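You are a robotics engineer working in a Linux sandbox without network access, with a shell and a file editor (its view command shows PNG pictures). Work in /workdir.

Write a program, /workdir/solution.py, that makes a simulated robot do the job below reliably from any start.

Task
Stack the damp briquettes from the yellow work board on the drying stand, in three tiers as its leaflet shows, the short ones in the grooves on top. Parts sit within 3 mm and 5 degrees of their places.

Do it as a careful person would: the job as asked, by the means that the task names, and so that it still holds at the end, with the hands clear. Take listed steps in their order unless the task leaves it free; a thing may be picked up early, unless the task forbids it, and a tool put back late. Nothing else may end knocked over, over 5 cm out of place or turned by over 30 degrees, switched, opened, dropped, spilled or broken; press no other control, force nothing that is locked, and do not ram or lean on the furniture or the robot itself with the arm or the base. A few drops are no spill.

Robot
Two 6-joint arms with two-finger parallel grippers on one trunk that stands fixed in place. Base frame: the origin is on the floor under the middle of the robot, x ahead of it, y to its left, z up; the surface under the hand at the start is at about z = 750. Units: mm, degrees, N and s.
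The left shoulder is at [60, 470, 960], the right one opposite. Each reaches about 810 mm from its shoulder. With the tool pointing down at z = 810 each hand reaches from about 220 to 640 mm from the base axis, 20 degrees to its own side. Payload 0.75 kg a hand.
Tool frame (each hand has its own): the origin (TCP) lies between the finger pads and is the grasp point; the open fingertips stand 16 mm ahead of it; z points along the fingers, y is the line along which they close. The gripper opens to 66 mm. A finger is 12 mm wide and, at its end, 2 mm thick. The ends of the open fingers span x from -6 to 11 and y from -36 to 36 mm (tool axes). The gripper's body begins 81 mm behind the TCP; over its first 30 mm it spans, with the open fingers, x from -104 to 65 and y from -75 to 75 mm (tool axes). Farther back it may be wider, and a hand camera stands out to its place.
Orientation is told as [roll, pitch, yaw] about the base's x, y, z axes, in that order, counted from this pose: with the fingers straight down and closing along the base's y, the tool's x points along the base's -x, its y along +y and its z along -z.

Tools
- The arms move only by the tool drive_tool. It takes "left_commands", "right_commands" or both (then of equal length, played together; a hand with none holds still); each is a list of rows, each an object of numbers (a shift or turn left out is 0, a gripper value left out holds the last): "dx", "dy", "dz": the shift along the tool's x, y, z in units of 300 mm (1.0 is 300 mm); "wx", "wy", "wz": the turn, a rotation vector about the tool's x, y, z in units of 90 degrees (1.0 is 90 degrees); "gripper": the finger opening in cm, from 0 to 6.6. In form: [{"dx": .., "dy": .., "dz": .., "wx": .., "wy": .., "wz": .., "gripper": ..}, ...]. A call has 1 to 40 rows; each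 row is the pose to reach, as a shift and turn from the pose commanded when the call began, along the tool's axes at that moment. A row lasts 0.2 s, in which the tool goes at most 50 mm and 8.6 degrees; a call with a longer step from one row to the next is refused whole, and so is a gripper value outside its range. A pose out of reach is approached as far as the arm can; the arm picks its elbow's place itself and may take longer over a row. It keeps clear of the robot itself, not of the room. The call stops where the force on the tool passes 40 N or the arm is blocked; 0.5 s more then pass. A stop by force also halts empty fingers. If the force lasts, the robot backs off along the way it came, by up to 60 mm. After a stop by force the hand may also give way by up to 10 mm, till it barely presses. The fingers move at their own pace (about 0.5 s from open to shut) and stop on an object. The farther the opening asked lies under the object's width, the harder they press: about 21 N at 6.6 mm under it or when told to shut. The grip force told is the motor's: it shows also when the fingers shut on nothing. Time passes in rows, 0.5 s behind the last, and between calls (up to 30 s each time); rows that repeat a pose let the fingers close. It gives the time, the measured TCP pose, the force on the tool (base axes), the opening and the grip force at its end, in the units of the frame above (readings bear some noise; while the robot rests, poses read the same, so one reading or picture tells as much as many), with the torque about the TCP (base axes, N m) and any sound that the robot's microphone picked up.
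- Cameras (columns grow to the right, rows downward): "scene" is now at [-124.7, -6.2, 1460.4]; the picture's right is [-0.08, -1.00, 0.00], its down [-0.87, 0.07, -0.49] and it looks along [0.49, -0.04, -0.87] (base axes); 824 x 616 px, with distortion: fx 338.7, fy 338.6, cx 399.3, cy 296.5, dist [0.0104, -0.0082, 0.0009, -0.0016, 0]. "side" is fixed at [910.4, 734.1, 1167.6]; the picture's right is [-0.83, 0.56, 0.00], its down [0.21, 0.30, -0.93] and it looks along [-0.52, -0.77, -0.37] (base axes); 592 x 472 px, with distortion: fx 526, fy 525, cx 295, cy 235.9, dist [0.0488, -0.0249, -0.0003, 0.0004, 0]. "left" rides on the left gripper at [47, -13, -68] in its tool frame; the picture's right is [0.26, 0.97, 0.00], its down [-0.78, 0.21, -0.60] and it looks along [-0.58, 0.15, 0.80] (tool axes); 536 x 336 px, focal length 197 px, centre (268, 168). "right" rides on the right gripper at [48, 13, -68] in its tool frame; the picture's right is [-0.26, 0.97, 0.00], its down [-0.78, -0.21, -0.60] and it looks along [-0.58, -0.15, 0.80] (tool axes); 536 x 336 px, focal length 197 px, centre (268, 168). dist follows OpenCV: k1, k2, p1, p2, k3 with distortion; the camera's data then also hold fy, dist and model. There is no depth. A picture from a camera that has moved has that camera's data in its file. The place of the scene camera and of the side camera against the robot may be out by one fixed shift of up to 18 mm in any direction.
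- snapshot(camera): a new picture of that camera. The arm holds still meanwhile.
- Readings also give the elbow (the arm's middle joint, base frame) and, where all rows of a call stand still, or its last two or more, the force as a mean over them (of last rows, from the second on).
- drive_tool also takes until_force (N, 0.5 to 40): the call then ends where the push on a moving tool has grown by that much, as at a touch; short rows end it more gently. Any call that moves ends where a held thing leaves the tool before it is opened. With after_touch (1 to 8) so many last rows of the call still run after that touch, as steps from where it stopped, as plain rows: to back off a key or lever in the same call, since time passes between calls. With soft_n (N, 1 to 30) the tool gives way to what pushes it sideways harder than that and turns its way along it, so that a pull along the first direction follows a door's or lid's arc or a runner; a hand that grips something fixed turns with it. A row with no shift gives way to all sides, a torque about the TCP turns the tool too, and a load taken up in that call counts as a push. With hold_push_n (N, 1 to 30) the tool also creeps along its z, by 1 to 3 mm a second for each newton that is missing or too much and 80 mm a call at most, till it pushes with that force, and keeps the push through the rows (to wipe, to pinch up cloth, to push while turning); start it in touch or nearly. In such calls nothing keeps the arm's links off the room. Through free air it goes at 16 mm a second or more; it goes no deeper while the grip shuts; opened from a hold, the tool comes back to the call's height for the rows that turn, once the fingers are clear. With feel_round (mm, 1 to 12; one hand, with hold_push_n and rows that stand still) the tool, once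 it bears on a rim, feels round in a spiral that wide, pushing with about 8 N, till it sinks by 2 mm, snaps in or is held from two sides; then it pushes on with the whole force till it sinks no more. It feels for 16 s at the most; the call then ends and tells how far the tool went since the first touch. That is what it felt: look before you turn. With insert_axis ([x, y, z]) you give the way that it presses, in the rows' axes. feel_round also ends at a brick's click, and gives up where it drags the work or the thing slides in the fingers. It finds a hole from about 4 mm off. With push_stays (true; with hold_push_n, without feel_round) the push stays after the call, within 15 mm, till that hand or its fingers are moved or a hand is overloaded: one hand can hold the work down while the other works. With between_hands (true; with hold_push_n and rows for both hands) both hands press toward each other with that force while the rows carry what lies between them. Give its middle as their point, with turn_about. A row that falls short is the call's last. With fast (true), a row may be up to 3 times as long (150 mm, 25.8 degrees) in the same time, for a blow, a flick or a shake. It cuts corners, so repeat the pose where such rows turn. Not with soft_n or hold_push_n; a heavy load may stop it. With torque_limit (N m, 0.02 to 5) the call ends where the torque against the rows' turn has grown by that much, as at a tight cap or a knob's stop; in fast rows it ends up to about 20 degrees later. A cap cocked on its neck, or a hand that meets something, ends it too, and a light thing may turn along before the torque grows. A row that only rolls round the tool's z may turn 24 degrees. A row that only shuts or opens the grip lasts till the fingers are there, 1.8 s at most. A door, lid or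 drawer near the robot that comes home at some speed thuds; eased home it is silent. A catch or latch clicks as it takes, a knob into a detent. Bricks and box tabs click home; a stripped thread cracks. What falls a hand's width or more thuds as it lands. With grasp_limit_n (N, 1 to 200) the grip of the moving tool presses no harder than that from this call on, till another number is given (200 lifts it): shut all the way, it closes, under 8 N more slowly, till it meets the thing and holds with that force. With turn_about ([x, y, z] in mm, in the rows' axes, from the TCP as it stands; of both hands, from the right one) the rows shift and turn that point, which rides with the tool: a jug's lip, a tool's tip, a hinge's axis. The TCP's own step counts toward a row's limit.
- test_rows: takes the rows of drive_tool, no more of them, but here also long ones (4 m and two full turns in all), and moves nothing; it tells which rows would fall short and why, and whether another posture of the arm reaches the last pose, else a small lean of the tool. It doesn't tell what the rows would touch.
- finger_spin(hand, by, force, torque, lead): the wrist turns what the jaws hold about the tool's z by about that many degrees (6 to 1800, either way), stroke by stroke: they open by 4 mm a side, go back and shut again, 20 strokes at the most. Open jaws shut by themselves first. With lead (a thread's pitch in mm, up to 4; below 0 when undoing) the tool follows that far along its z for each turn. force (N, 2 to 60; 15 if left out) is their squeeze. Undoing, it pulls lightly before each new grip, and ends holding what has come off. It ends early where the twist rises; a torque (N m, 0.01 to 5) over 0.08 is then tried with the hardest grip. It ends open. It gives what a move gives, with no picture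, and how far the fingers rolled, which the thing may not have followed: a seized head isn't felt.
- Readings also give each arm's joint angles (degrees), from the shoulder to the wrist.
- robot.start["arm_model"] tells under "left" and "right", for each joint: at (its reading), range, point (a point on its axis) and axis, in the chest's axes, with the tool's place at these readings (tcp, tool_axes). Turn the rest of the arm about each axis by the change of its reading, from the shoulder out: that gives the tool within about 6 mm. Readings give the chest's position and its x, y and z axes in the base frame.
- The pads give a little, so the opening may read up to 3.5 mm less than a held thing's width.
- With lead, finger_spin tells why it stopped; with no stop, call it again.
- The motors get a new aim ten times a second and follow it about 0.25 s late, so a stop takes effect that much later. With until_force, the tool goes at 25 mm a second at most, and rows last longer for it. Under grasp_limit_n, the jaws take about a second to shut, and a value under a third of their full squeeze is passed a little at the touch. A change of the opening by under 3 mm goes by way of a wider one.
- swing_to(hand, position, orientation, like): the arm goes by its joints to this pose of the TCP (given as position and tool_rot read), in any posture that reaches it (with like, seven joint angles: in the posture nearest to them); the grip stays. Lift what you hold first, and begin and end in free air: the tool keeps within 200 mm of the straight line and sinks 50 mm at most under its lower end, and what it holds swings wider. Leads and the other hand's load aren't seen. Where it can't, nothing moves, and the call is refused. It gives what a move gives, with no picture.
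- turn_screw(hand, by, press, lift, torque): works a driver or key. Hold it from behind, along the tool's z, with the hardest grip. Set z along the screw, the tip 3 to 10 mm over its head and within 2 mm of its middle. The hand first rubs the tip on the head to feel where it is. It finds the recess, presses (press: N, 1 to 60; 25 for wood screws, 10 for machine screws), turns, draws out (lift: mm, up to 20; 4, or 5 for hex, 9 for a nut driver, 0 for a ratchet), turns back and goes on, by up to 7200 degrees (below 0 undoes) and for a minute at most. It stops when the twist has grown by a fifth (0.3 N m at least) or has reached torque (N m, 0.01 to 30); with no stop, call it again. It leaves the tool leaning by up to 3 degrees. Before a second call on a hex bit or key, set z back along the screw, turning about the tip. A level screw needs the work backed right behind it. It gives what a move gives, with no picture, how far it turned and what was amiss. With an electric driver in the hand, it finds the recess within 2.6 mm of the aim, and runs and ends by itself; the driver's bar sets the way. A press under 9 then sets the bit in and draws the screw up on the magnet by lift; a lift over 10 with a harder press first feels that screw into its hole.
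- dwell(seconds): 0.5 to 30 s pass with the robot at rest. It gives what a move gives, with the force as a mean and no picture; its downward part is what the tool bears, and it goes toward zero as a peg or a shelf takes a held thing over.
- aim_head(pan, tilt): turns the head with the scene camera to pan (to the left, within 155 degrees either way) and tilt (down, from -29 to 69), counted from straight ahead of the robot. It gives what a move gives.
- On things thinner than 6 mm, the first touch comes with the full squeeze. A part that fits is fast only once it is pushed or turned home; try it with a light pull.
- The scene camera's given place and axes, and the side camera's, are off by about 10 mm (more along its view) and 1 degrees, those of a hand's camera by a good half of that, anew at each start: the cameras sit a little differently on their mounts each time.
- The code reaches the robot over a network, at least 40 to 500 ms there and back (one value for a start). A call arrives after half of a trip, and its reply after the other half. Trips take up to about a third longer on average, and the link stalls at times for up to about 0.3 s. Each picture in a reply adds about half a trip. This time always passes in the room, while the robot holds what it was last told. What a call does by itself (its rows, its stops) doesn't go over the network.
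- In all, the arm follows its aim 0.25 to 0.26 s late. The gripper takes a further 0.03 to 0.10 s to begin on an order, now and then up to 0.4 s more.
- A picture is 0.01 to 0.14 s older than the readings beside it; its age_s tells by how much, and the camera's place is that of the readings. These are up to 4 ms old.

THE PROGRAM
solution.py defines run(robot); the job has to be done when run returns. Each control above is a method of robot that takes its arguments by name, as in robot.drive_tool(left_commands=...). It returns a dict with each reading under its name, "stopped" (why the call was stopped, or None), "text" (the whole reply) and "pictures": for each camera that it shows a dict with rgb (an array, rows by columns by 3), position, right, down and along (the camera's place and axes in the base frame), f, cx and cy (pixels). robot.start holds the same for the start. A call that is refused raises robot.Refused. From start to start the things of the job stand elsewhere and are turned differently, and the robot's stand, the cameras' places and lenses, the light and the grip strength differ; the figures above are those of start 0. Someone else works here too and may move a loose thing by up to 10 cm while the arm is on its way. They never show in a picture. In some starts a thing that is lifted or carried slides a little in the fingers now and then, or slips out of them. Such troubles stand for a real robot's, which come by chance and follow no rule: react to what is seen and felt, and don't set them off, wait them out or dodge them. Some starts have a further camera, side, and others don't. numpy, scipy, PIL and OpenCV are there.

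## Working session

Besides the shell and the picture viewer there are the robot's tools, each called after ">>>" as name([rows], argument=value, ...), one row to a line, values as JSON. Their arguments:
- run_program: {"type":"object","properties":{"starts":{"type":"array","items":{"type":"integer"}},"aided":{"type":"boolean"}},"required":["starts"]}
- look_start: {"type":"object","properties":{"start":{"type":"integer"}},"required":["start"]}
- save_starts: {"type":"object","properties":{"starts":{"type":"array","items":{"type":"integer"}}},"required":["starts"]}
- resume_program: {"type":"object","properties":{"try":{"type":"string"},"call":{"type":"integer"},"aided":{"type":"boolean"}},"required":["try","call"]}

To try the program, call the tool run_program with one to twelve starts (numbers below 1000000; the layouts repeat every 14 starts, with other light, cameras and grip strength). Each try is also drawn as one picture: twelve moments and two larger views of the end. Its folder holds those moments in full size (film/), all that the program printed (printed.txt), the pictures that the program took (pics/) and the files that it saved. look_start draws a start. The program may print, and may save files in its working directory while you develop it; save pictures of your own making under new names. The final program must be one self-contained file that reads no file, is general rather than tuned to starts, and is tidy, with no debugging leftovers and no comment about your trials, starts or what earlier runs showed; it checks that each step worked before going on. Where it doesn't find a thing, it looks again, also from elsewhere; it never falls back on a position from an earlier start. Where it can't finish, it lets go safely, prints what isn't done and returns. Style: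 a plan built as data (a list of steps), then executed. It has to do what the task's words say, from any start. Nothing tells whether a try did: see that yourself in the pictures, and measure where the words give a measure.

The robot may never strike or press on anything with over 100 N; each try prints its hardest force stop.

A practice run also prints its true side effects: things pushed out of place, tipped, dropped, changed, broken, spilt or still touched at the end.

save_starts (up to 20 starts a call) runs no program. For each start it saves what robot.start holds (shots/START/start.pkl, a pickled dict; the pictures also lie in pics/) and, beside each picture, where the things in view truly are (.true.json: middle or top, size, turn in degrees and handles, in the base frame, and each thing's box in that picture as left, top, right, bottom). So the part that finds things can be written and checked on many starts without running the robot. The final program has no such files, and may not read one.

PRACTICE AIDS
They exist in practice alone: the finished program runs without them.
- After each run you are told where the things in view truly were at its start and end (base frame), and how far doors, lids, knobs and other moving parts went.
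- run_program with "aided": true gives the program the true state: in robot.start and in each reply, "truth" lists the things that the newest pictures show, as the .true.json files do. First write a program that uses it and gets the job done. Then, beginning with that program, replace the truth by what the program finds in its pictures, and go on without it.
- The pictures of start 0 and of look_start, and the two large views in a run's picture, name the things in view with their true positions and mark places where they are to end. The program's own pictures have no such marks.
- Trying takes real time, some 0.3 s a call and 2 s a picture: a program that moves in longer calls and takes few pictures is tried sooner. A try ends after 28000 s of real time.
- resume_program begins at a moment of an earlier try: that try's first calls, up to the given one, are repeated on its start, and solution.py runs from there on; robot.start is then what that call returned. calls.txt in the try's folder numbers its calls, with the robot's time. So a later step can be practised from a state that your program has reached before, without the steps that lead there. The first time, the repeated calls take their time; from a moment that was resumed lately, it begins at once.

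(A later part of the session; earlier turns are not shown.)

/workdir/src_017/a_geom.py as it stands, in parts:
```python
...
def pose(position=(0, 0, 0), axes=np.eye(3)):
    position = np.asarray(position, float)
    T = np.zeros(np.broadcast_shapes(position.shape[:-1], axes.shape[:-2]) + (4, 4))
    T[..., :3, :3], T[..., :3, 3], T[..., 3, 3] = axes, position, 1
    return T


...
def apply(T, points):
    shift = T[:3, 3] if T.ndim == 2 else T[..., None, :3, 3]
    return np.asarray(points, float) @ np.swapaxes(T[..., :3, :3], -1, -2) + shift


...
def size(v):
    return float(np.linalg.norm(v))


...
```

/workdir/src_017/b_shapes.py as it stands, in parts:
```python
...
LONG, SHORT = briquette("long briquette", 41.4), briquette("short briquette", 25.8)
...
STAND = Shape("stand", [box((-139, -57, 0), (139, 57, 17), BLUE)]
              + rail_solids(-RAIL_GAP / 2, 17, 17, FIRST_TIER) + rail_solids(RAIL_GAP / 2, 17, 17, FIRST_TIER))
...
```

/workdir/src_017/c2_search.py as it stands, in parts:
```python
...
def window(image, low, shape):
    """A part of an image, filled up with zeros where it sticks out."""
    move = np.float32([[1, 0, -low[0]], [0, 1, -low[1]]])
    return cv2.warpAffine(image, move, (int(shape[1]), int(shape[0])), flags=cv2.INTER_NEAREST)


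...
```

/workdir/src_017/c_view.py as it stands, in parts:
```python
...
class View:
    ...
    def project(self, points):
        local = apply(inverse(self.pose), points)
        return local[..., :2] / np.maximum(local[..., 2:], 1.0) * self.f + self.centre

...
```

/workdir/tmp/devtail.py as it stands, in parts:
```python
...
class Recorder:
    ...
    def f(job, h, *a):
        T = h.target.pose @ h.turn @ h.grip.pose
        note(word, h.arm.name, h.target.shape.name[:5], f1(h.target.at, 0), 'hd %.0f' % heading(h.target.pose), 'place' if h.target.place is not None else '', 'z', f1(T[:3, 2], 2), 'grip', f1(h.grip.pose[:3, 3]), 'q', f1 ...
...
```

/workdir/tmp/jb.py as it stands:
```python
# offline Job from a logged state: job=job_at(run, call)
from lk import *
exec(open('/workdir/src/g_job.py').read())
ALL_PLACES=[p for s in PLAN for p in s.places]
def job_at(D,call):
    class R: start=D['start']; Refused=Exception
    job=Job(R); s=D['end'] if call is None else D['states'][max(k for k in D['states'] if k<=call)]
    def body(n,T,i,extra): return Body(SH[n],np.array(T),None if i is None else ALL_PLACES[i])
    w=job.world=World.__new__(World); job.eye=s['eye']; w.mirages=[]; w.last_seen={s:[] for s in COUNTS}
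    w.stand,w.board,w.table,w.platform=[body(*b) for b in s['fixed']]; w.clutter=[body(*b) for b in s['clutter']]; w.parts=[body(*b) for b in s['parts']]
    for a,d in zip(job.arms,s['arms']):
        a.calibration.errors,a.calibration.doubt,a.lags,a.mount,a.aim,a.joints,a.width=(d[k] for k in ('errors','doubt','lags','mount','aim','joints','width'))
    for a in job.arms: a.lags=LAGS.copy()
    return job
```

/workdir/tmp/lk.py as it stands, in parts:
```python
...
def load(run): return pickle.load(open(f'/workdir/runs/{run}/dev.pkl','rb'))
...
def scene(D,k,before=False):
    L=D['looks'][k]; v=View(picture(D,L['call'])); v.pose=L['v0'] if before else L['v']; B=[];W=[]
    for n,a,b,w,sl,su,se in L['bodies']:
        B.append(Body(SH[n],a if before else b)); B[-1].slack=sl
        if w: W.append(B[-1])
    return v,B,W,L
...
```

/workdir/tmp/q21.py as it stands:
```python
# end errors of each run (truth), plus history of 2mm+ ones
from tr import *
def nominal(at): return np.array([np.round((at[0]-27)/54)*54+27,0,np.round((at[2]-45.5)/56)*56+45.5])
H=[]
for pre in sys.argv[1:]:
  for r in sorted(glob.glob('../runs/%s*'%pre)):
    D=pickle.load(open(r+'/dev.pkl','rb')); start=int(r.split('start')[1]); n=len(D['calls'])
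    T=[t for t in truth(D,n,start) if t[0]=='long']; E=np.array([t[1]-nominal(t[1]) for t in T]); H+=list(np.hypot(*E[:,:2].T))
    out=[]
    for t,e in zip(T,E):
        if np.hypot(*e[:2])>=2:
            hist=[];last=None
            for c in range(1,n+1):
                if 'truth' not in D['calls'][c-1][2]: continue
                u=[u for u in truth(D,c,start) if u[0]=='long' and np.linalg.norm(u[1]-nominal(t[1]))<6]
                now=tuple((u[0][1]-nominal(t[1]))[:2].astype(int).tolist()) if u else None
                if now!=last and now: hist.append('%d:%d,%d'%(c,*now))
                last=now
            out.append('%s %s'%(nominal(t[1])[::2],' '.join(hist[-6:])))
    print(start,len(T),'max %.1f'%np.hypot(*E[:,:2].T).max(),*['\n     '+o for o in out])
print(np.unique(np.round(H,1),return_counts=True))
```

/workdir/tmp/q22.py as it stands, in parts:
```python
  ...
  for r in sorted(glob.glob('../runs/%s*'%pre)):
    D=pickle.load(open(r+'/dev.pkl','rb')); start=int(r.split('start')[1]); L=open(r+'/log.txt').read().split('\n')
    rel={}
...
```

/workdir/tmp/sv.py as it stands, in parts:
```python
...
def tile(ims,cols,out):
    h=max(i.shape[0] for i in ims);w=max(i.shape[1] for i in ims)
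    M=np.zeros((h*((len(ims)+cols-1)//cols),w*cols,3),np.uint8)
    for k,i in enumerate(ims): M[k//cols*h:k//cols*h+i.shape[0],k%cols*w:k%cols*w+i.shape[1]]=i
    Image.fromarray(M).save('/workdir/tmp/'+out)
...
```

>>> run_program(starts=[85,86,87,88,89,90,91,93,94,95,96,97], aided=true)

```text
start 85: the program ran to its end; ended at 1050 s after 588 calls; force stops 0; side effects: none; picture: runs/017_start85/film.png
truly, at the start (base frame, mm): long damp briquette middle [324.0, 329.0, 776.0], turned -92.0 degrees; long damp briquette middle [380.0, 329.0, 776.0], turned 90.0 degrees; long damp briquette middle [436.0, 329.0, 776.0], turned -88.0 degrees; long damp briquette middle [492.0, 329.0, 776.0], turned -91.0 degrees; notched rail middle [473.0, 109.0, 794.0], turned -90.0 degrees; notched rail middle [520.0, 109.0, 794.0], turned -90.0 degrees; long damp briquette middle [548.0, 329.0, 776.0], turned 91.0 degrees; long damp briquette middle [604.0, 329.0, 776.0], turned -92.0 degrees; long damp briquette middle [324.0, -111.0, 776.0], turned -90.0 degrees; long damp briquette middle [380.0, -111.0, 776.0], turned 92.0 degrees; notched rail middle [567.0, 109.0, 794.0], turned -90.0 degrees; notched rail middle [614.0, 109.0, 794.0], turned -90.0 degrees; long damp briquette middle [436.0, -111.0, 776.0], turned -91.0 degrees; long damp briquette middle [492.0, -111.0, 776.0], turned -89.0 degrees; long damp briquette middle [712.0, -149.0, 767.0], turned 172.0 degrees; long damp briquette middle [604.0, -111.0, 776.0], turned -90.0 degrees
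truly, at the end (base frame, mm): long damp briquette middle [369.0, 190.0, 804.0], turned 0.0 degrees; long damp briquette middle [369.0, 136.0, 804.0], turned -179.0 degrees; long damp briquette middle [369.0, 83.0, 804.0], turned 0.0 degrees; long damp briquette middle [368.0, 190.0, 860.0], turned 1.0 degrees; notched rail middle [341.0, 108.0, 822.0], turned -90.0 degrees; notched rail middle [397.0, 108.0, 822.0], turned 90.0 degrees; long damp briquette middle [368.0, 29.0, 804.0], turned -180.0 degrees; long damp briquette middle [369.0, 136.0, 860.0], turned 1.0 degrees; long damp briquette middle [368.0, 82.0, 860.0], turned 0.0 degrees; long damp briquette middle [370.0, 136.0, 916.0], turned 0.0 degrees; notched rail middle [341.0, 108.0, 878.0], turned 90.0 degrees; notched rail middle [398.0, 109.0, 878.0], turned -90.0 degrees; long damp briquette middle [369.0, 27.0, 916.0], turned -179.0 degrees; long damp briquette middle [368.0, 28.0, 860.0], turned -179.0 degrees; long damp briquette middle [370.0, 190.0, 916.0], turned -180.0 degrees; long damp briquette middle [369.0, 81.0, 916.0], turned 180.0 degrees
373 third tier: the right arm has no free way
487 outer grooves: it is not clear how the short briquette sits in the hand
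578 All briquettes are stacked.

start 86: the program ran to its end; ended at 985 s after 532 calls; force stops 0; side effects: none; picture: runs/017_start86/film.png
truly, at the start (base frame, mm): long damp briquette middle [274.0, 279.0, 776.0], turned -92.0 degrees; long damp briquette middle [330.0, 279.0, 776.0], turned 90.0 degrees; long damp briquette middle [386.0, 279.0, 776.0], turned -88.0 degrees; long damp briquette middle [442.0, 279.0, 776.0], turned -91.0 degrees; notched rail middle [423.0, 59.0, 794.0], turned -90.0 degrees; notched rail middle [470.0, 59.0, 794.0], turned -90.0 degrees; long damp briquette middle [486.0, 346.0, 776.0], turned 86.0 degrees; long damp briquette middle [554.0, 279.0, 776.0], turned -92.0 degrees; long damp briquette middle [274.0, -161.0, 776.0], turned -90.0 degrees; long damp briquette middle [330.0, -161.0, 776.0], turned 92.0 degrees; notched rail middle [517.0, 59.0, 794.0], turned -90.0 degrees; notched rail middle [564.0, 59.0, 794.0], turned -90.0 degrees; long damp briquette middle [386.0, -161.0, 776.0], turned -91.0 degrees; long damp briquette middle [442.0, -161.0, 776.0], turned -89.0 degrees; long damp briquette middle [522.0, -128.0, 776.0], turned 56.0 degrees; long damp briquette middle [652.0, -209.0, 767.0], turned 5.0 degrees
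truly, at the end (base frame, mm): long damp briquette middle [319.0, 85.0, 860.0], turned -179.0 degrees; long damp briquette middle [320.0, 140.0, 804.0], turned -179.0 degrees; long damp briquette middle [319.0, 85.0, 804.0], turned 0.0 degrees; long damp briquette middle [318.0, 33.0, 804.0], turned 1.0 degrees; notched rail middle [291.0, 59.0, 822.0], turned -90.0 degrees; notched rail middle [347.0, 58.0, 822.0], turned -90.0 degrees; long damp briquette middle [319.0, 32.0, 860.0], turned 1.0 degrees; long damp briquette middle [320.0, 140.0, 860.0], turned 1.0 degrees; long damp briquette middle [319.0, -21.0, 804.0], turned -180.0 degrees; long damp briquette middle [319.0, 140.0, 916.0], turned 0.0 degrees; notched rail middle [291.0, 58.0, 878.0], turned 90.0 degrees; notched rail middle [348.0, 58.0, 878.0], turned -90.0 degrees; long damp briquette middle [320.0, 32.0, 916.0], turned -179.0 degrees; long damp briquette middle [319.0, -23.0, 860.0], turned -179.0 degrees; long damp briquette middle [319.0, -24.0, 916.0], turned 1.0 degrees; long damp briquette middle [319.0, 86.0, 916.0], turned 0.0 degrees
522 All briquettes are stacked.

start 87: the program ran to its end; ended at 1042 s after 614 calls; force stops 0; side effects: none; picture: runs/017_start87/film.png
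truly, at the start (base frame, mm): long damp briquette middle [252.0, 430.0, 776.0], turned -81.0 degrees; long damp briquette middle [330.0, 379.0, 776.0], turned 90.0 degrees; long damp briquette middle [386.0, 379.0, 776.0], turned -88.0 degrees; long damp briquette middle [424.0, 438.0, 776.0], turned -89.0 degrees; notched rail middle [423.0, 159.0, 794.0], turned -90.0 degrees; notched rail middle [470.0, 159.0, 794.0], turned -90.0 degrees; long damp briquette middle [498.0, 379.0, 776.0], turned 91.0 degrees; long damp briquette middle [554.0, 379.0, 776.0], turned -92.0 degrees; long damp briquette middle [274.0, -61.0, 776.0], turned -90.0 degrees; long damp briquette middle [330.0, -61.0, 776.0], turned 92.0 degrees; notched rail middle [517.0, 159.0, 794.0], turned -90.0 degrees; notched rail middle [580.0, 175.0, 794.0], turned 93.0 degrees; long damp briquette middle [386.0, -61.0, 776.0], turned -91.0 degrees; long damp briquette middle [442.0, -61.0, 776.0], turned -89.0 degrees; long damp briquette middle [498.0, -61.0, 776.0], turned 88.0 degrees; long damp briquette middle [665.0, -75.0, 767.0], turned -31.0 degrees
truly, at the end (base frame, mm): long damp briquette middle [320.0, 133.0, 860.0], turned -179.0 degrees; long damp briquette middle [318.0, 240.0, 804.0], turned -180.0 degrees; long damp briquette middle [318.0, 185.0, 804.0], turned 1.0 degrees; long damp briquette middle [321.0, 240.0, 860.0], turned 0.0 degrees; notched rail middle [291.0, 159.0, 822.0], turned -90.0 degrees; notched rail middle [347.0, 159.0, 822.0], turned -90.0 degrees; long damp briquette middle [318.0, 133.0, 804.0], turned -179.0 degrees; long damp briquette middle [318.0, 78.0, 804.0], turned 1.0 degrees; long damp briquette middle [319.0, 186.0, 860.0], turned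 1.0 degrees; long damp briquette middle [318.0, 240.0, 916.0], turned 180.0 degrees; notched rail middle [291.0, 158.0, 878.0], turned -90.0 degrees; notched rail middle [347.0, 159.0, 878.0], turned -90.0 degrees; long damp briquette middle [319.0, 186.0, 916.0], turned -180.0 degrees; long damp briquette middle [318.0, 79.0, 860.0], turned -180.0 degrees; long damp briquette middle [318.0, 77.0, 916.0], turned 0.0 degrees; long damp briquette middle [318.0, 133.0, 916.0], turned 0.0 degrees
554 outer grooves: the short briquette does not sit in its place
569 outer grooves: it is not clear how the short briquette sits in the hand
604 All briquettes are stacked.

start 88: the program ran to its end; ended at 1579 s after 682 calls; force stops 0; side effects: none; picture: runs/017_start88/film.png
truly, at the start (base frame, mm): long damp briquette middle [346.0, 293.0, 776.0], turned 80.0 degrees; long damp briquette middle [430.0, 279.0, 776.0], turned 90.0 degrees; long damp briquette middle [486.0, 279.0, 776.0], turned -88.0 degrees; long damp briquette middle [542.0, 279.0, 776.0], turned -91.0 degrees; notched rail middle [523.0, 59.0, 794.0], turned -90.0 degrees; notched rail middle [570.0, 59.0, 794.0], turned -90.0 degrees; long damp briquette middle [598.0, 279.0, 776.0], turned 91.0 degrees; long damp briquette middle [654.0, 279.0, 776.0], turned -92.0 degrees; long damp briquette middle [374.0, -161.0, 776.0], turned -90.0 degrees; long damp briquette middle [430.0, -161.0, 776.0], turned 92.0 degrees; notched rail middle [617.0, 59.0, 794.0], turned -90.0 degrees; notched rail middle [664.0, 59.0, 794.0], turned -90.0 degrees; long damp briquette middle [486.0, -161.0, 776.0], turned -91.0 degrees; long damp briquette middle [558.0, -148.0, 776.0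], turned -152.0 degrees; long damp briquette middle [739.0, -181.0, 767.0], turned -60.0 degrees; long damp briquette middle [654.0, -161.0, 776.0], turned -90.0 degrees
truly, at the end (base frame, mm): long damp briquette middle [420.0, 32.0, 804.0], turned -179.0 degrees; long damp briquette middle [418.0, 139.0, 804.0], turned -179.0 degrees; long damp briquette middle [419.0, 85.0, 804.0], turned 0.0 degrees; long damp briquette middle [419.0, 140.0, 860.0], turned 1.0 degrees; notched rail middle [448.0, 59.0, 822.0], turned -90.0 degrees; notched rail middle [391.0, 59.0, 822.0], turned -90.0 degrees; long damp briquette middle [420.0, 86.0, 860.0], turned -180.0 degrees; long damp briquette middle [418.0, 31.0, 860.0], turned 0.0 degrees; long damp briquette middle [420.0, -23.0, 804.0], turned 1.0 degrees; long damp briquette middle [421.0, 86.0, 916.0], turned 0.0 degrees; notched rail middle [391.0, 59.0, 878.0], turned 90.0 degrees; notched rail middle [447.0, 58.0, 878.0], turned 90.0 degrees; long damp briquette middle [418.0, -23.0, 916.0], turned -180.0 degrees; long damp briquette middle [418.0, -22.0, 860.0], turned -179.0 degrees; long damp briquette middle [419.0, 140.0, 916.0], turned 0.0 degrees; long damp briquette middle [419.0, 30.0, 917.0], turned 0.0 degrees
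672 All briquettes are stacked.

start 89: the program ran to its end; ended at 929 s after 560 calls; force stops 0; side effects: none; picture: runs/017_start89/film.png
truly, at the start (base frame, mm): long damp briquette middle [274.0, 279.0, 776.0], turned -92.0 degrees; long damp briquette middle [330.0, 279.0, 776.0], turned 90.0 degrees; long damp briquette middle [386.0, 279.0, 776.0], turned -88.0 degrees; long damp briquette middle [442.0, 279.0, 776.0], turned -91.0 degrees; notched rail middle [423.0, 59.0, 794.0], turned -90.0 degrees; notched rail middle [470.0, 59.0, 794.0], turned -90.0 degrees; long damp briquette middle [498.0, 279.0, 776.0], turned 91.0 degrees; long damp briquette middle [554.0, 279.0, 776.0], turned -92.0 degrees; long damp briquette middle [279.0, -236.0, 776.0], turned 3.0 degrees; long damp briquette middle [264.0, -147.0, 776.0], turned -20.0 degrees; notched rail middle [517.0, 59.0, 794.0], turned -90.0 degrees; notched rail middle [564.0, 59.0, 794.0], turned -90.0 degrees; long damp briquette middle [386.0, -161.0, 776.0], turned -91.0 degrees; long damp briquette middle [442.0, -161.0, 776.0], turned -89.0 degrees; long damp briquette middle [521.0, -158.0, 776.0], turned 148.0 degrees; long damp briquette middle [680.0, -166.0, 767.0], turned -127.0 degrees
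truly, at the end (base frame, mm): long damp briquette middle [319.0, 32.0, 860.0], turned -179.0 degrees; long damp briquette middle [319.0, 140.0, 804.0], turned -179.0 degrees; long damp briquette middle [319.0, 87.0, 804.0], turned -1.0 degrees; long damp briquette middle [319.0, 33.0, 804.0], turned 1.0 degrees; notched rail middle [291.0, 59.0, 822.0], turned -90.0 degrees; notched rail middle [348.0, 59.0, 822.0], turned 90.0 degrees; long damp briquette middle [319.0, 140.0, 860.0], turned -179.0 degrees; long damp briquette middle [319.0, 86.0, 860.0], turned 1.0 degrees; long damp briquette middle [318.0, -21.0, 804.0], turned 0.0 degrees; long damp briquette middle [319.0, 140.0, 916.0], turned -180.0 degrees; notched rail middle [291.0, 59.0, 878.0], turned 90.0 degrees; notched rail middle [348.0, 58.0, 878.0], turned -90.0 degrees; long damp briquette middle [319.0, 32.0, 916.0], turned -179.0 degrees; long damp briquette middle [319.0, -22.0, 860.0], turned -179.0 degrees; long damp briquette middle [320.0, -23.0, 916.0], turned -179.0 degrees; long damp briquette middle [319.0, 86.0, 916.0], turned -180.0 degrees
550 All briquettes are stacked.

start 90: the program ran to its end; ended at 1084 s after 532 calls; force stops 0; side effects: none; picture: runs/017_start90/film.png
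truly, at the start (base frame, mm): long damp briquette middle [274.0, 279.0, 776.0], turned -92.0 degrees; long damp briquette middle [330.0, 279.0, 776.0], turned 90.0 degrees; long damp briquette middle [386.0, 279.0, 776.0], turned -88.0 degrees; long damp briquette middle [442.0, 279.0, 776.0], turned -91.0 degrees; notched rail middle [423.0, 59.0, 794.0], turned -90.0 degrees; notched rail middle [470.0, 59.0, 794.0], turned -90.0 degrees; long damp briquette middle [498.0, 279.0, 776.0], turned 91.0 degrees; long damp briquette middle [546.0, 339.0, 776.0], turned 112.0 degrees; long damp briquette middle [253.0, -218.0, 776.0], turned -76.0 degrees; long damp briquette middle [330.0, -161.0, 776.0], turned 92.0 degrees; notched rail middle [627.0, -89.0, 785.0], turned 90.0 degrees; notched rail middle [532.0, 47.0, 794.0], turned 84.0 degrees; long damp briquette middle [386.0, -161.0, 776.0], turned -91.0 degrees; long damp briquette middle [442.0, -161.0, 776.0], turned -89.0 degrees; long damp briquette middle [498.0, -161.0, 776.0], turned 88.0 degrees; long damp briquette middle [554.0, -161.0, 776.0], turned -90.0 degrees
truly, at the end (base frame, mm): long damp briquette middle [319.0, 140.0, 804.0], turned 0.0 degrees; long damp briquette middle [319.0, 87.0, 804.0], turned -180.0 degrees; long damp briquette middle [319.0, 32.0, 804.0], turned 0.0 degrees; long damp briquette middle [319.0, 86.0, 860.0], turned 1.0 degrees; notched rail middle [291.0, 59.0, 822.0], turned -90.0 degrees; notched rail middle [347.0, 59.0, 822.0], turned -90.0 degrees; long damp briquette middle [318.0, 140.0, 860.0], turned -179.0 degrees; long damp briquette middle [319.0, 140.0, 916.0], turned -179.0 degrees; long damp briquette middle [320.0, 32.0, 860.0], turned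 1.0 degrees; long damp briquette middle [319.0, -22.0, 804.0], turned 1.0 degrees; notched rail middle [290.0, 59.0, 878.0], turned 90.0 degrees; notched rail middle [347.0, 60.0, 878.0], turned 90.0 degrees; long damp briquette middle [318.0, 32.0, 916.0], turned -179.0 degrees; long damp briquette middle [318.0, -21.0, 860.0], turned -179.0 degrees; long damp briquette middle [319.0, -22.0, 916.0], turned 1.0 degrees; long damp briquette middle [319.0, 86.0, 916.0], turned -180.0 degrees
522 All briquettes are stacked.

start 91: the program ran to its end; ended at 1022 s after 559 calls; force stops 0; side effects: none; picture: runs/017_start91/film.png
truly, at the start (base frame, mm): long damp briquette middle [274.0, 329.0, 776.0], turned -92.0 degrees; long damp briquette middle [330.0, 329.0, 776.0], turned 90.0 degrees; long damp briquette middle [386.0, 329.0, 776.0], turned -88.0 degrees; long damp briquette middle [442.0, 329.0, 776.0], turned -91.0 degrees; notched rail middle [423.0, 109.0, 794.0], turned -90.0 degrees; notched rail middle [470.0, 109.0, 794.0], turned -90.0 degrees; long damp briquette middle [610.0, 213.0, 767.0], turned 92.0 degrees; long damp briquette middle [513.0, 341.0, 776.0], turned 103.0 degrees; long damp briquette middle [274.0, -111.0, 776.0], turned -90.0 degrees; long damp briquette middle [330.0, -111.0, 776.0], turned 92.0 degrees; notched rail middle [517.0, 109.0, 794.0], turned -90.0 degrees; notched rail middle [564.0, 109.0, 794.0], turned -90.0 degrees; long damp briquette middle [386.0, -111.0, 776.0], turned -91.0 degrees; long damp briquette middle [442.0, -111.0, 776.0], turned -89.0 degrees; long damp briquette middle [629.0, -64.0, 767.0], turned -79.0 degrees; long damp briquette middle [622.0, -166.0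, 772.0], turned 6.0 degrees
truly, at the end (base frame, mm): long damp briquette middle [317.0, 190.0, 860.0], turned -179.0 degrees; long damp briquette middle [317.0, 83.0, 804.0], turned -179.0 degrees; long damp briquette middle [319.0, 136.0, 804.0], turned 1.0 degrees; long damp briquette middle [319.0, 29.0, 804.0], turned 1.0 degrees; notched rail middle [291.0, 109.0, 822.0], turned -90.0 degrees; notched rail middle [348.0, 110.0, 822.0], turned -90.0 degrees; long damp briquette middle [319.0, 189.0, 916.0], turned 0.0 degrees; long damp briquette middle [318.0, 189.0, 804.0], turned -180.0 degrees; long damp briquette middle [319.0, 28.0, 916.0], turned 0.0 degrees; long damp briquette middle [319.0, 136.0, 860.0], turned -1.0 degrees; notched rail middle [290.0, 109.0, 878.0], turned 90.0 degrees; notched rail middle [347.0, 109.0, 878.0], turned 90.0 degrees; long damp briquette middle [320.0, 28.0, 860.0], turned -179.0 degrees; long damp briquette middle [319.0, 82.0, 860.0], turned -179.0 degrees; long damp briquette middle [319.0, 82.0, 916.0], turned -180.0 degrees; long damp briquette middle [318.0, 136.0, 916.0], turned -179.0 degrees
549 All briquettes are stacked.

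start 93: the program ran to its end; ended at 876 s after 519 calls; force stops 0; side effects: none; picture: runs/017_start93/film.png
truly, at the start (base frame, mm): long damp briquette middle [245.0, 261.0, 776.0], turned 86.0 degrees; long damp briquette middle [330.0, 229.0, 776.0], turned 90.0 degrees; long damp briquette middle [386.0, 229.0, 776.0], turned -88.0 degrees; long damp briquette middle [442.0, 229.0, 776.0], turned -91.0 degrees; notched rail middle [423.0, 9.0, 794.0], turned -90.0 degrees; notched rail middle [470.0, 9.0, 794.0], turned -90.0 degrees; long damp briquette middle [498.0, 229.0, 776.0], turned 91.0 degrees; long damp briquette middle [561.0, 238.0, 776.0], turned 76.0 degrees; long damp briquette middle [274.0, -211.0, 776.0], turned -90.0 degrees; long damp briquette middle [330.0, -211.0, 776.0], turned 92.0 degrees; notched rail middle [517.0, 9.0, 794.0], turned -90.0 degrees; notched rail middle [564.0, 9.0, 794.0], turned -90.0 degrees; long damp briquette middle [386.0, -211.0, 776.0], turned -91.0 degrees; long damp briquette middle [442.0, -211.0, 776.0], turned -89.0 degrees; long damp briquette middle [658.0, -224.0, 767.0], turned -2.0 degrees; long damp briquette middle [615.0, -14.0, 767.0], turned -80.0 degrees
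truly, at the end (base frame, mm): long damp briquette middle [319.0, 36.0, 916.0], turned 0.0 degrees; long damp briquette middle [318.0, 90.0, 804.0], turned -179.0 degrees; long damp briquette middle [319.0, 36.0, 804.0], turned 1.0 degrees; long damp briquette middle [318.0, 36.0, 860.0], turned 1.0 degrees; notched rail middle [291.0, 8.0, 822.0], turned -90.0 degrees; notched rail middle [347.0, 8.0, 822.0], turned -90.0 degrees; long damp briquette middle [318.0, 90.0, 860.0], turned -180.0 degrees; long damp briquette middle [319.0, 90.0, 916.0], turned -180.0 degrees; long damp briquette middle [320.0, -72.0, 804.0], turned -179.0 degrees; long damp briquette middle [318.0, -17.0, 804.0], turned 0.0 degrees; notched rail middle [347.0, 8.0, 878.0], turned -90.0 degrees; notched rail middle [291.0, 8.0, 878.0], turned -90.0 degrees; long damp briquette middle [319.0, -18.0, 860.0], turned 0.0 degrees; long damp briquette middle [319.0, -72.0, 860.0], turned -180.0 degrees; long damp briquette middle [318.0, -73.0, 916.0], turned 0.0 degrees; long damp briquette middle [319.0, -18.0, 916.0], turned 0.0 degrees
509 All briquettes are stacked.

start 94: the program ran to its end; ended at 931 s after 539 calls; force stops 0; side effects: none; picture: runs/017_start94/film.png
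truly, at the start (base frame, mm): long damp briquette middle [274.0, 329.0, 776.0], turned -92.0 degrees; long damp briquette middle [330.0, 329.0, 776.0], turned 90.0 degrees; long damp briquette middle [386.0, 329.0, 776.0], turned -88.0 degrees; long damp briquette middle [442.0, 329.0, 776.0], turned -91.0 degrees; notched rail middle [423.0, 109.0, 794.0], turned -90.0 degrees; notched rail middle [470.0, 109.0, 794.0], turned -90.0 degrees; long damp briquette middle [485.0, 329.0, 776.0], turned -87.0 degrees; long damp briquette middle [552.0, 349.0, 776.0], turned 62.0 degrees; long damp briquette middle [292.0, -112.0, 776.0], turned -162.0 degrees; long damp briquette middle [280.0, -314.0, 767.0], turned -40.0 degrees; notched rail middle [517.0, 109.0, 794.0], turned -90.0 degrees; notched rail middle [564.0, 109.0, 794.0], turned -90.0 degrees; long damp briquette middle [386.0, -111.0, 776.0], turned -91.0 degrees; long damp briquette middle [442.0, -111.0, 776.0], turned -89.0 degrees; long damp briquette middle [498.0, -111.0, 776.0], turned 88.0 degrees; long damp briquette middle [670.0, -163.0, 767.0], turned 65.0 degrees
truly, at the end (base frame, mm): long damp briquette middle [319.0, 191.0, 804.0], turned 0.0 degrees; long damp briquette middle [319.0, 82.0, 804.0], turned -179.0 degrees; long damp briquette middle [318.0, 136.0, 804.0], turned 0.0 degrees; long damp briquette middle [319.0, 191.0, 860.0], turned 1.0 degrees; notched rail middle [291.0, 110.0, 822.0], turned -90.0 degrees; notched rail middle [347.0, 110.0, 822.0], turned -90.0 degrees; long damp briquette middle [319.0, 137.0, 860.0], turned 2.0 degrees; long damp briquette middle [320.0, 29.0, 804.0], turned -179.0 degrees; long damp briquette middle [320.0, 83.0, 860.0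], turned 1.0 degrees; long damp briquette middle [320.0, 29.0, 860.0], turned -179.0 degrees; notched rail middle [290.0, 109.0, 878.0], turned 90.0 degrees; notched rail middle [346.0, 110.0, 878.0], turned 90.0 degrees; long damp briquette middle [319.0, 137.0, 916.0], turned -180.0 degrees; long damp briquette middle [317.0, 29.0, 916.0], turned -179.0 degrees; long damp briquette middle [320.0, 191.0, 916.0], turned 0.0 degrees; long damp briquette middle [318.0, 82.0, 916.0], turned 0.0 degrees
529 All briquettes are stacked.

start 95: the program ran to its end; ended at 980 s after 576 calls; force stops 0; side effects: none; picture: runs/017_start95/film.png
truly, at the start (base frame, mm): long damp briquette middle [262.0, 420.0, 776.0], turned -94.0 degrees; long damp briquette middle [330.0, 379.0, 776.0], turned 90.0 degrees; long damp briquette middle [386.0, 379.0, 776.0], turned -88.0 degrees; long damp briquette middle [442.0, 379.0, 776.0], turned -91.0 degrees; notched rail middle [423.0, 159.0, 794.0], turned -90.0 degrees; notched rail middle [470.0, 159.0, 794.0], turned -90.0 degrees; long damp briquette middle [498.0, 379.0, 776.0], turned 91.0 degrees; long damp briquette middle [556.0, 424.0, 776.0], turned -114.0 degrees; long damp briquette middle [274.0, -61.0, 776.0], turned -90.0 degrees; long damp briquette middle [330.0, -61.0, 776.0], turned 92.0 degrees; notched rail middle [517.0, 159.0, 794.0], turned -90.0 degrees; notched rail middle [564.0, 159.0, 794.0], turned -90.0 degrees; long damp briquette middle [386.0, -61.0, 776.0], turned -91.0 degrees; long damp briquette middle [442.0, -61.0, 776.0], turned -89.0 degrees; long damp briquette middle [498.0, -61.0, 776.0], turned 88.0 degrees; long damp briquette middle [679.0,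 -72.0, 767.0], turned 166.0 degrees
truly, at the end (base frame, mm): long damp briquette middle [319.0, 132.0, 860.0], turned -179.0 degrees; long damp briquette middle [319.0, 187.0, 804.0], turned -179.0 degrees; long damp briquette middle [318.0, 241.0, 804.0], turned 1.0 degrees; long damp briquette middle [318.0, 132.0, 804.0], turned 1.0 degrees; notched rail middle [290.0, 159.0, 822.0], turned -90.0 degrees; notched rail middle [347.0, 159.0, 822.0], turned -90.0 degrees; long damp briquette middle [320.0, 240.0, 860.0], turned -179.0 degrees; long damp briquette middle [319.0, 79.0, 804.0], turned -179.0 degrees; long damp briquette middle [319.0, 186.0, 860.0], turned 1.0 degrees; long damp briquette middle [319.0, 240.0, 916.0], turned -179.0 degrees; notched rail middle [290.0, 159.0, 878.0], turned 90.0 degrees; notched rail middle [347.0, 159.0, 878.0], turned 90.0 degrees; long damp briquette middle [319.0, 77.0, 916.0], turned 0.0 degrees; long damp briquette middle [318.0, 78.0, 860.0], turned -179.0 degrees; long damp briquette middle [320.0, 187.0, 916.0], turned 0.0 degrees; long damp briquette middle [319.0, 131.0, 916.0], turned 0.0 degrees
497 outer grooves: the short briquette does not sit in its place
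566 All briquettes are stacked.

start 96: the program ran to its end; ended at 1300 s after 611 calls; force stops 0; side effects: none; picture: runs/017_start96/film.png
truly, at the start (base frame, mm): long damp briquette middle [324.0, 279.0, 776.0], turned -92.0 degrees; long damp briquette middle [380.0, 279.0, 776.0], turned 90.0 degrees; long damp briquette middle [436.0, 279.0, 776.0], turned -88.0 degrees; long damp briquette middle [492.0, 279.0, 776.0], turned -91.0 degrees; notched rail middle [473.0, 59.0, 794.0], turned -90.0 degrees; notched rail middle [520.0, 59.0, 794.0], turned -90.0 degrees; long damp briquette middle [548.0, 279.0, 776.0], turned 91.0 degrees; long damp briquette middle [604.0, 279.0, 776.0], turned -92.0 degrees; long damp briquette middle [324.0, -161.0, 776.0], turned -90.0 degrees; long damp briquette middle [380.0, -161.0, 776.0], turned 92.0 degrees; notched rail middle [567.0, 59.0, 794.0], turned -90.0 degrees; notched rail middle [599.0, 19.0, 794.0], turned -89.0 degrees; long damp briquette middle [436.0, -161.0, 776.0], turned -91.0 degrees; long damp briquette middle [492.0, -161.0, 776.0], turned -89.0 degrees; long damp briquette middle [548.0, -161.0, 776.0], turned 88.0 degrees; long damp briquette middle [692.0, -159.0, 767.0], turned -117.0 degrees
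truly, at the end (base frame, mm): long damp briquette middle [369.0, 140.0, 804.0], turned 0.0 degrees; long damp briquette middle [369.0, 85.0, 804.0], turned -179.0 degrees; long damp briquette middle [368.0, 33.0, 804.0], turned 0.0 degrees; long damp briquette middle [368.0, 140.0, 860.0], turned 0.0 degrees; notched rail middle [341.0, 59.0, 822.0], turned -90.0 degrees; notched rail middle [398.0, 59.0, 822.0], turned -90.0 degrees; long damp briquette middle [369.0, 87.0, 860.0], turned -179.0 degrees; long damp briquette middle [369.0, 31.0, 860.0], turned 0.0 degrees; long damp briquette middle [369.0, -22.0, 804.0], turned -180.0 degrees; long damp briquette middle [369.0, -23.0, 916.0], turned 0.0 degrees; notched rail middle [341.0, 58.0, 878.0], turned -90.0 degrees; notched rail middle [398.0, 58.0, 878.0], turned 90.0 degrees; long damp briquette middle [369.0, 86.0, 916.0], turned -179.0 degrees; long damp briquette middle [369.0, -23.0, 860.0], turned -180.0 degrees; long damp briquette middle [369.0, 32.0, 916.0], turned 0.0 degrees; long damp briquette middle [370.0, 139.0, 916.0], turned -179.0 degrees
268 second tier: the long briquette does not sit in its place
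549 outer grooves: the right arm has no free way
564 outer grooves: it is not clear how the short briquette sits in the hand
601 All briquettes are stacked.

start 97: the program ran to its end; ended at 1018 s after 576 calls; force stops 0; side effects: none; picture: runs/017_start97/film.png
truly, at the start (base frame, mm): long damp briquette middle [274.0, 279.0, 776.0], turned -92.0 degrees; long damp briquette middle [330.0, 279.0, 776.0], turned 90.0 degrees; long damp briquette middle [386.0, 279.0, 776.0], turned -88.0 degrees; long damp briquette middle [442.0, 279.0, 776.0], turned -91.0 degrees; notched rail middle [423.0, 59.0, 794.0], turned -90.0 degrees; notched rail middle [470.0, 59.0, 794.0], turned -90.0 degrees; long damp briquette middle [498.0, 279.0, 776.0], turned 91.0 degrees; long damp briquette middle [554.0, 279.0, 776.0], turned -92.0 degrees; long damp briquette middle [274.0, -161.0, 776.0], turned -90.0 degrees; long damp briquette middle [330.0, -161.0, 776.0], turned 92.0 degrees; notched rail middle [517.0, 59.0, 794.0], turned -90.0 degrees; notched rail middle [637.0, 77.0, 763.0], turned -95.0 degrees; long damp briquette middle [386.0, -161.0, 776.0], turned -91.0 degrees; long damp briquette middle [442.0, -161.0, 776.0], turned -89.0 degrees; long damp briquette middle [498.0, -161.0, 776.0], turned 88.0 degrees; long damp briquette middle [621.0, -174.0, 772.0], turned -151.0 degrees
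truly, at the end (base frame, mm): long damp briquette middle [319.0, 32.0, 860.0], turned -179.0 degrees; long damp briquette middle [318.0, 140.0, 804.0], turned -179.0 degrees; long damp briquette middle [319.0, 86.0, 804.0], turned 0.0 degrees; long damp briquette middle [319.0, 140.0, 860.0], turned 1.0 degrees; notched rail middle [291.0, 59.0, 822.0], turned -90.0 degrees; notched rail middle [347.0, 58.0, 822.0], turned 90.0 degrees; long damp briquette middle [320.0, 32.0, 804.0], turned -180.0 degrees; long damp briquette middle [319.0, 86.0, 860.0], turned 0.0 degrees; long damp briquette middle [319.0, -22.0, 804.0], turned -179.0 degrees; long damp briquette middle [319.0, 32.0, 916.0], turned 1.0 degrees; notched rail middle [291.0, 59.0, 878.0], turned 90.0 degrees; notched rail middle [347.0, 59.0, 878.0], turned 90.0 degrees; long damp briquette middle [319.0, 86.0, 916.0], turned 0.0 degrees; long damp briquette middle [319.0, -23.0, 860.0], turned -179.0 degrees; long damp briquette middle [320.0, -23.0, 916.0], turned 1.0 degrees; long damp briquette middle [318.0, 139.0, 916.0], turned -179.0 degrees
534 outer grooves: it is not clear how the short briquette sits in the hand
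566 All briquettes are stacked.
```

```bash
cd /workdir/tmp; export OMP_NUM_THREADS=1; python3 q21.py 017; grep -H SIDE ../runs/017*/log.txt | sed 's/..\/runs\/017_//; s/\/log.txt//' | cut -c1-170; grep -h "PLACED SH" ../runs/017*/log.txt | cut -d' ' -f5-8 | tr '\n' ';'
```

```text
85 12 max 1.4
86 12 max 2.0 
     [ 81.  157.5] 323:1,-1 325:1,0 327:0,0 472:2,0
87 12 max 2.0 
     [-81.  101.5] 172:0,1 173:0,0 175:0,2
88 12 max 2.0 
     [-27.  157.5] 407:-1,1 408:0,1 410:0,2 
     [ 27.  157.5] 451:1,-1 453:1,0 568:2,0
89 12 max 1.4
90 12 max 1.4
91 12 max 2.2 
     [-81.  101.5] 171:0,-2 172:0,0 173:-1,-1 175:-1,0 176:0,0 178:0,-2 
     [27.  45.5] 60:-1,0 63:-1,-2
93 12 max 1.4
94 12 max 2.2 
     [ 81.  157.5] 331:0,0 333:-1,-1 478:-1,-2
95 12 max 1.4
96 12 max 1.4
97 12 max 1.4
(array([0. , 1. , 1.4, 2. , 2.2]), array([51, 58, 28,  5,  2]))
start85:581 1029 SIDE left -0.1 0.4 0.7 0.6d 0/0 ; 0.6 -0.5 -1.1 1.9d 0/0 ; 0.7 0.4 1.2 0.4d 100/2
start85:586 1043 SIDE right 0.2 0.2 0.7 0.6d 87/10 ; 0.6 -0.5 -1.1 1.9d 0/4 ; 0.7 0.4 1.2 0.4d 0/0
start86:525 962 SIDE left -0.7 -0.5 0.3 0.5d 100/2 ; 0.8 0.3 -0.1 0.3d 0/0 ; -1.2 -0.0 -0.5 1.2d 0/0
start86:530 977 SIDE right -0.7 -0.5 0.3 0.5d 0/0 ; 0.8 0.3 -0.1 0.3d 0/0 ; -1.1 0.1 -0.5 1.1d 100/4
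start87:607 1022 SIDE left -0.3 0.5 1.2 0.4d 0/0 ; -0.5 -0.0 -0.8 1.0d 37/6 ; -1.5 0.1 -0.0 1.1d 0/0
start87:612 1036 SIDE right -0.3 0.5 1.2 0.4d 0/0 ; -0.5 -0.0 -0.8 1.0d 0/0 ; -1.5 0.3 -0.0 1.1d 100/2
start88:675 1554 SIDE left -0.3 -0.7 -1.7 0.7d 67/4 ; -0.7 -0.0 0.3 0.4d 68/8 ; 1.1 -0.4 0.2 0.2d 0/0
start88:680 1570 SIDE right -0.3 -0.7 -1.7 0.7d 0/0 ; -0.7 -0.0 0.3 0.4d 0/0 ; 1.1 -0.2 0.2 0.1d 100/2
start89:553 909 SIDE left -1.6 0.3 0.6 1.1d 0/0 ; -0.7 -0.0 0.5 0.6d 0/0 ; 0.4 0.3 0.6 0.1d 100/2
start89:558 922 SIDE right -1.6 0.3 0.6 1.1d 100/2 ; -0.7 -0.0 0.5 0.6d 0/0 ; 0.4 0.3 0.6 0.1d 0/0
start90:525 1060 SIDE left 0.2 -0.5 -0.5 0.3d 100/8 ; -0.1 0.5 0.3 0.7d 0/0 ; -0.5 0.1 -0.2 0.8d 0/4
start90:530 1076 SIDE right 0.2 -0.5 -0.5 0.3d 0/0 ; -0.1 0.5 0.3 0.7d 46/5 ; -0.5 0.1 -0.2 0.8d 0/0
start91:552 1000 SIDE left 0.6 -0.1 0.7 0.1d 0/0 ; 0.4 0.2 0.3 0.3d 75/2 ; -1.1 -0.6 0.1 0.6d 0/0
start91:557 1015 SIDE right 0.7 -0.1 0.6 0.1d 100/4 ; 0.4 0.2 0.3 0.3d 0/0 ; -0.9 -0.4 0.1 0.6d 89/11
start93:512 855 SIDE left -1.4 -0.2 0.9 0.4d 0/0 ; -1.9 -0.3 -0.0 0.9d 0/0 ; -0.5 -0.2 -0.1 0.7d 85/5
start93:517 869 SIDE right -1.3 -0.2 0.8 0.4d 100/4 ; -1.5 -0.3 -0.1 0.9d 93/11 ; -0.5 -0.2 -0.1 0.7d 0/0
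start94:532 910 SIDE left -0.5 0.6 -0.1 1.0d 0/0 ; 0.1 0.2 0.5 0.4d 0/0 ; -0.0 -0.0 0.6 0.9d 100/2
start94:537 924 SIDE right -0.5 0.6 -0.1 1.0d 0/0 ; 0.1 0.3 0.5 0.3d 100/2 ; -0.0 -0.0 0.6 0.9d 0/0
start95:569 958 SIDE left 0.6 0.5 1.1 1.2d 100/2 ; 0.5 -0.7 0.6 0.8d 0/0 ; -1.2 -0.7 -1.1 0.6d 0/0
start95:574 972 SIDE right 0.6 0.5 1.1 1.2d 0/0 ; 0.5 -0.4 0.6 0.7d 50/8 ; -1.2 -0.7 -1.1 0.6d 0/4
start96:604 1276 SIDE left -0.9 0.9 0.9 0.9d 56/4 ; 0.0 -0.1 0.2 0.4d 77/9 ; -0.8 0.2 0.7 0.8d 0/0
start96:609 1292 SIDE right -0.9 0.9 0.9 0.9d 14/3 ; 0.0 -0.1 0.2 0.4d 0/0 ; -0.7 0.1 0.7 0.9d 77/9
start97:569 998 SIDE left -0.0 0.1 0.4 1.2d 77/11 ; -1.1 -1.0 -0.6 0.8d 0/0 ; -0.2 -0.4 0.0 0.6d 75/5
start97:574 1012 SIDE right -0.0 0.1 0.4 1.2d 0/0 ; -1.0 -0.5 -0.6 0.8d 85/8 ; -0.2 -0.4 0.0 0.6d 0/4
-0.7 -0.0 -1.4 0.5d;0.3 0.2 0.8 0.6d;0.7 0.3 1.2 0.4d;-0.1 0.0 -0.4 0.6d;1.2 0.2 -0.2 0.8d;-0.7 -0.4 0.3 0.5d;-0.1 0.1 1.3 0.7d;0.1 0.5 0.2 1.3d;-0.5 -0.0 -0.8 1.0d;0.7 -0.3 -1.7 0.3d;-0.4 -0.2 -0.0 0.1d;-0.7 0.1 0.3 0.4d;-1.0 0.3 0.5 0.7d;-0.0 0.3 0.9 0.5d;0.4 0.3 0.6 0.1d;-0.0 -0.2 -0.4 0.3d;0.8 0.1 0.3 0.6d;0.3 -0.1 -0.5 0.2d;0.1 0.1 0.7 0.1d;0.1 -0.2 0.3 0.6d;0.4 0.4 0.3 0.4d;-1.6 0.6 1.0 0.4d;0.0 -0.1 0.3 0.8d;-0.5 0.1 -0.1 0.7d;-0.1 1.0 -0.2 0.8d;-0.2 0.0 0.4 0.7d;-0.1 -0.3 0.6 0.8d;-0.6 -0.4 -0.9 0.7d;0.5 -0.5 0.6 0.9d;0.6 0.7 1.1 1.2d;-0.3 0.7 1.0 0.8d;0.3 -0.3 0.8 0.7d;0.1 0.3 0.3 0.3d;0.1 0.0 -0.1 0.7d;0.7 -1.0 -0.4 0.6d;0.1 0.2 0.4 1.2d;
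```

```bash
cd /workdir/tmp; export OMP_NUM_THREADS=1; cat > v2.py <<'E'
from jb import *
ims=[]
for run in sys.argv[1:]:
    D=load(run); ks=[i for i,L in enumerate(D['looks']) if L['doubt'] is not None]
    calls=sorted({D['looks'][i]['call'] for i in ks})[-2:]
    for c in calls:
        v,B,W,L=scene(D,[i for i in ks if D['looks'][i]['call']==c][-1]); S=[b for b in B if b.shape is STAND][0].pose; k=4
        rgb=(np.clip(v.rgb/255,0,1)**0.55*255).astype(np.uint8)
        im=cv2.resize(rgb,None,fx=k,fy=k,interpolation=cv2.INTER_CUBIC)
        P=[S@p for p in ALL_PLACES[-3:]]; P.sort(key=lambda T:size(T[:3,3]-v.pose[:3,3]))
        for T,col in zip(P[:1],((0,255,0),(0,255,255))):
            h=cv2.convexHull((((v.project(apply(T,SHORT.corners))+.5)*k-.5)*8).astype(np.int32)); cv2.polylines(im,[h],True,col,1,cv2.LINE_AA,3)
        m=(v.project(P[0][:3,3])*k).astype(int); im=window(im,m-(200,160),(320,400)).copy()
        cv2.putText(im,'%s %d  %.2fmm/px'%(run[4:],c,size(P[0][:3,3]-v.pose[:3,3])/v.f[0]/k),(5,18),0,0.55,(255,255,0),2); ims.append(im)
tile(ims,4,'m1.png')
E
python3 v2.py 017_start85 017_start87 017_start88 017_start93 017_start95 017_start96
```

```text
(no output)
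```

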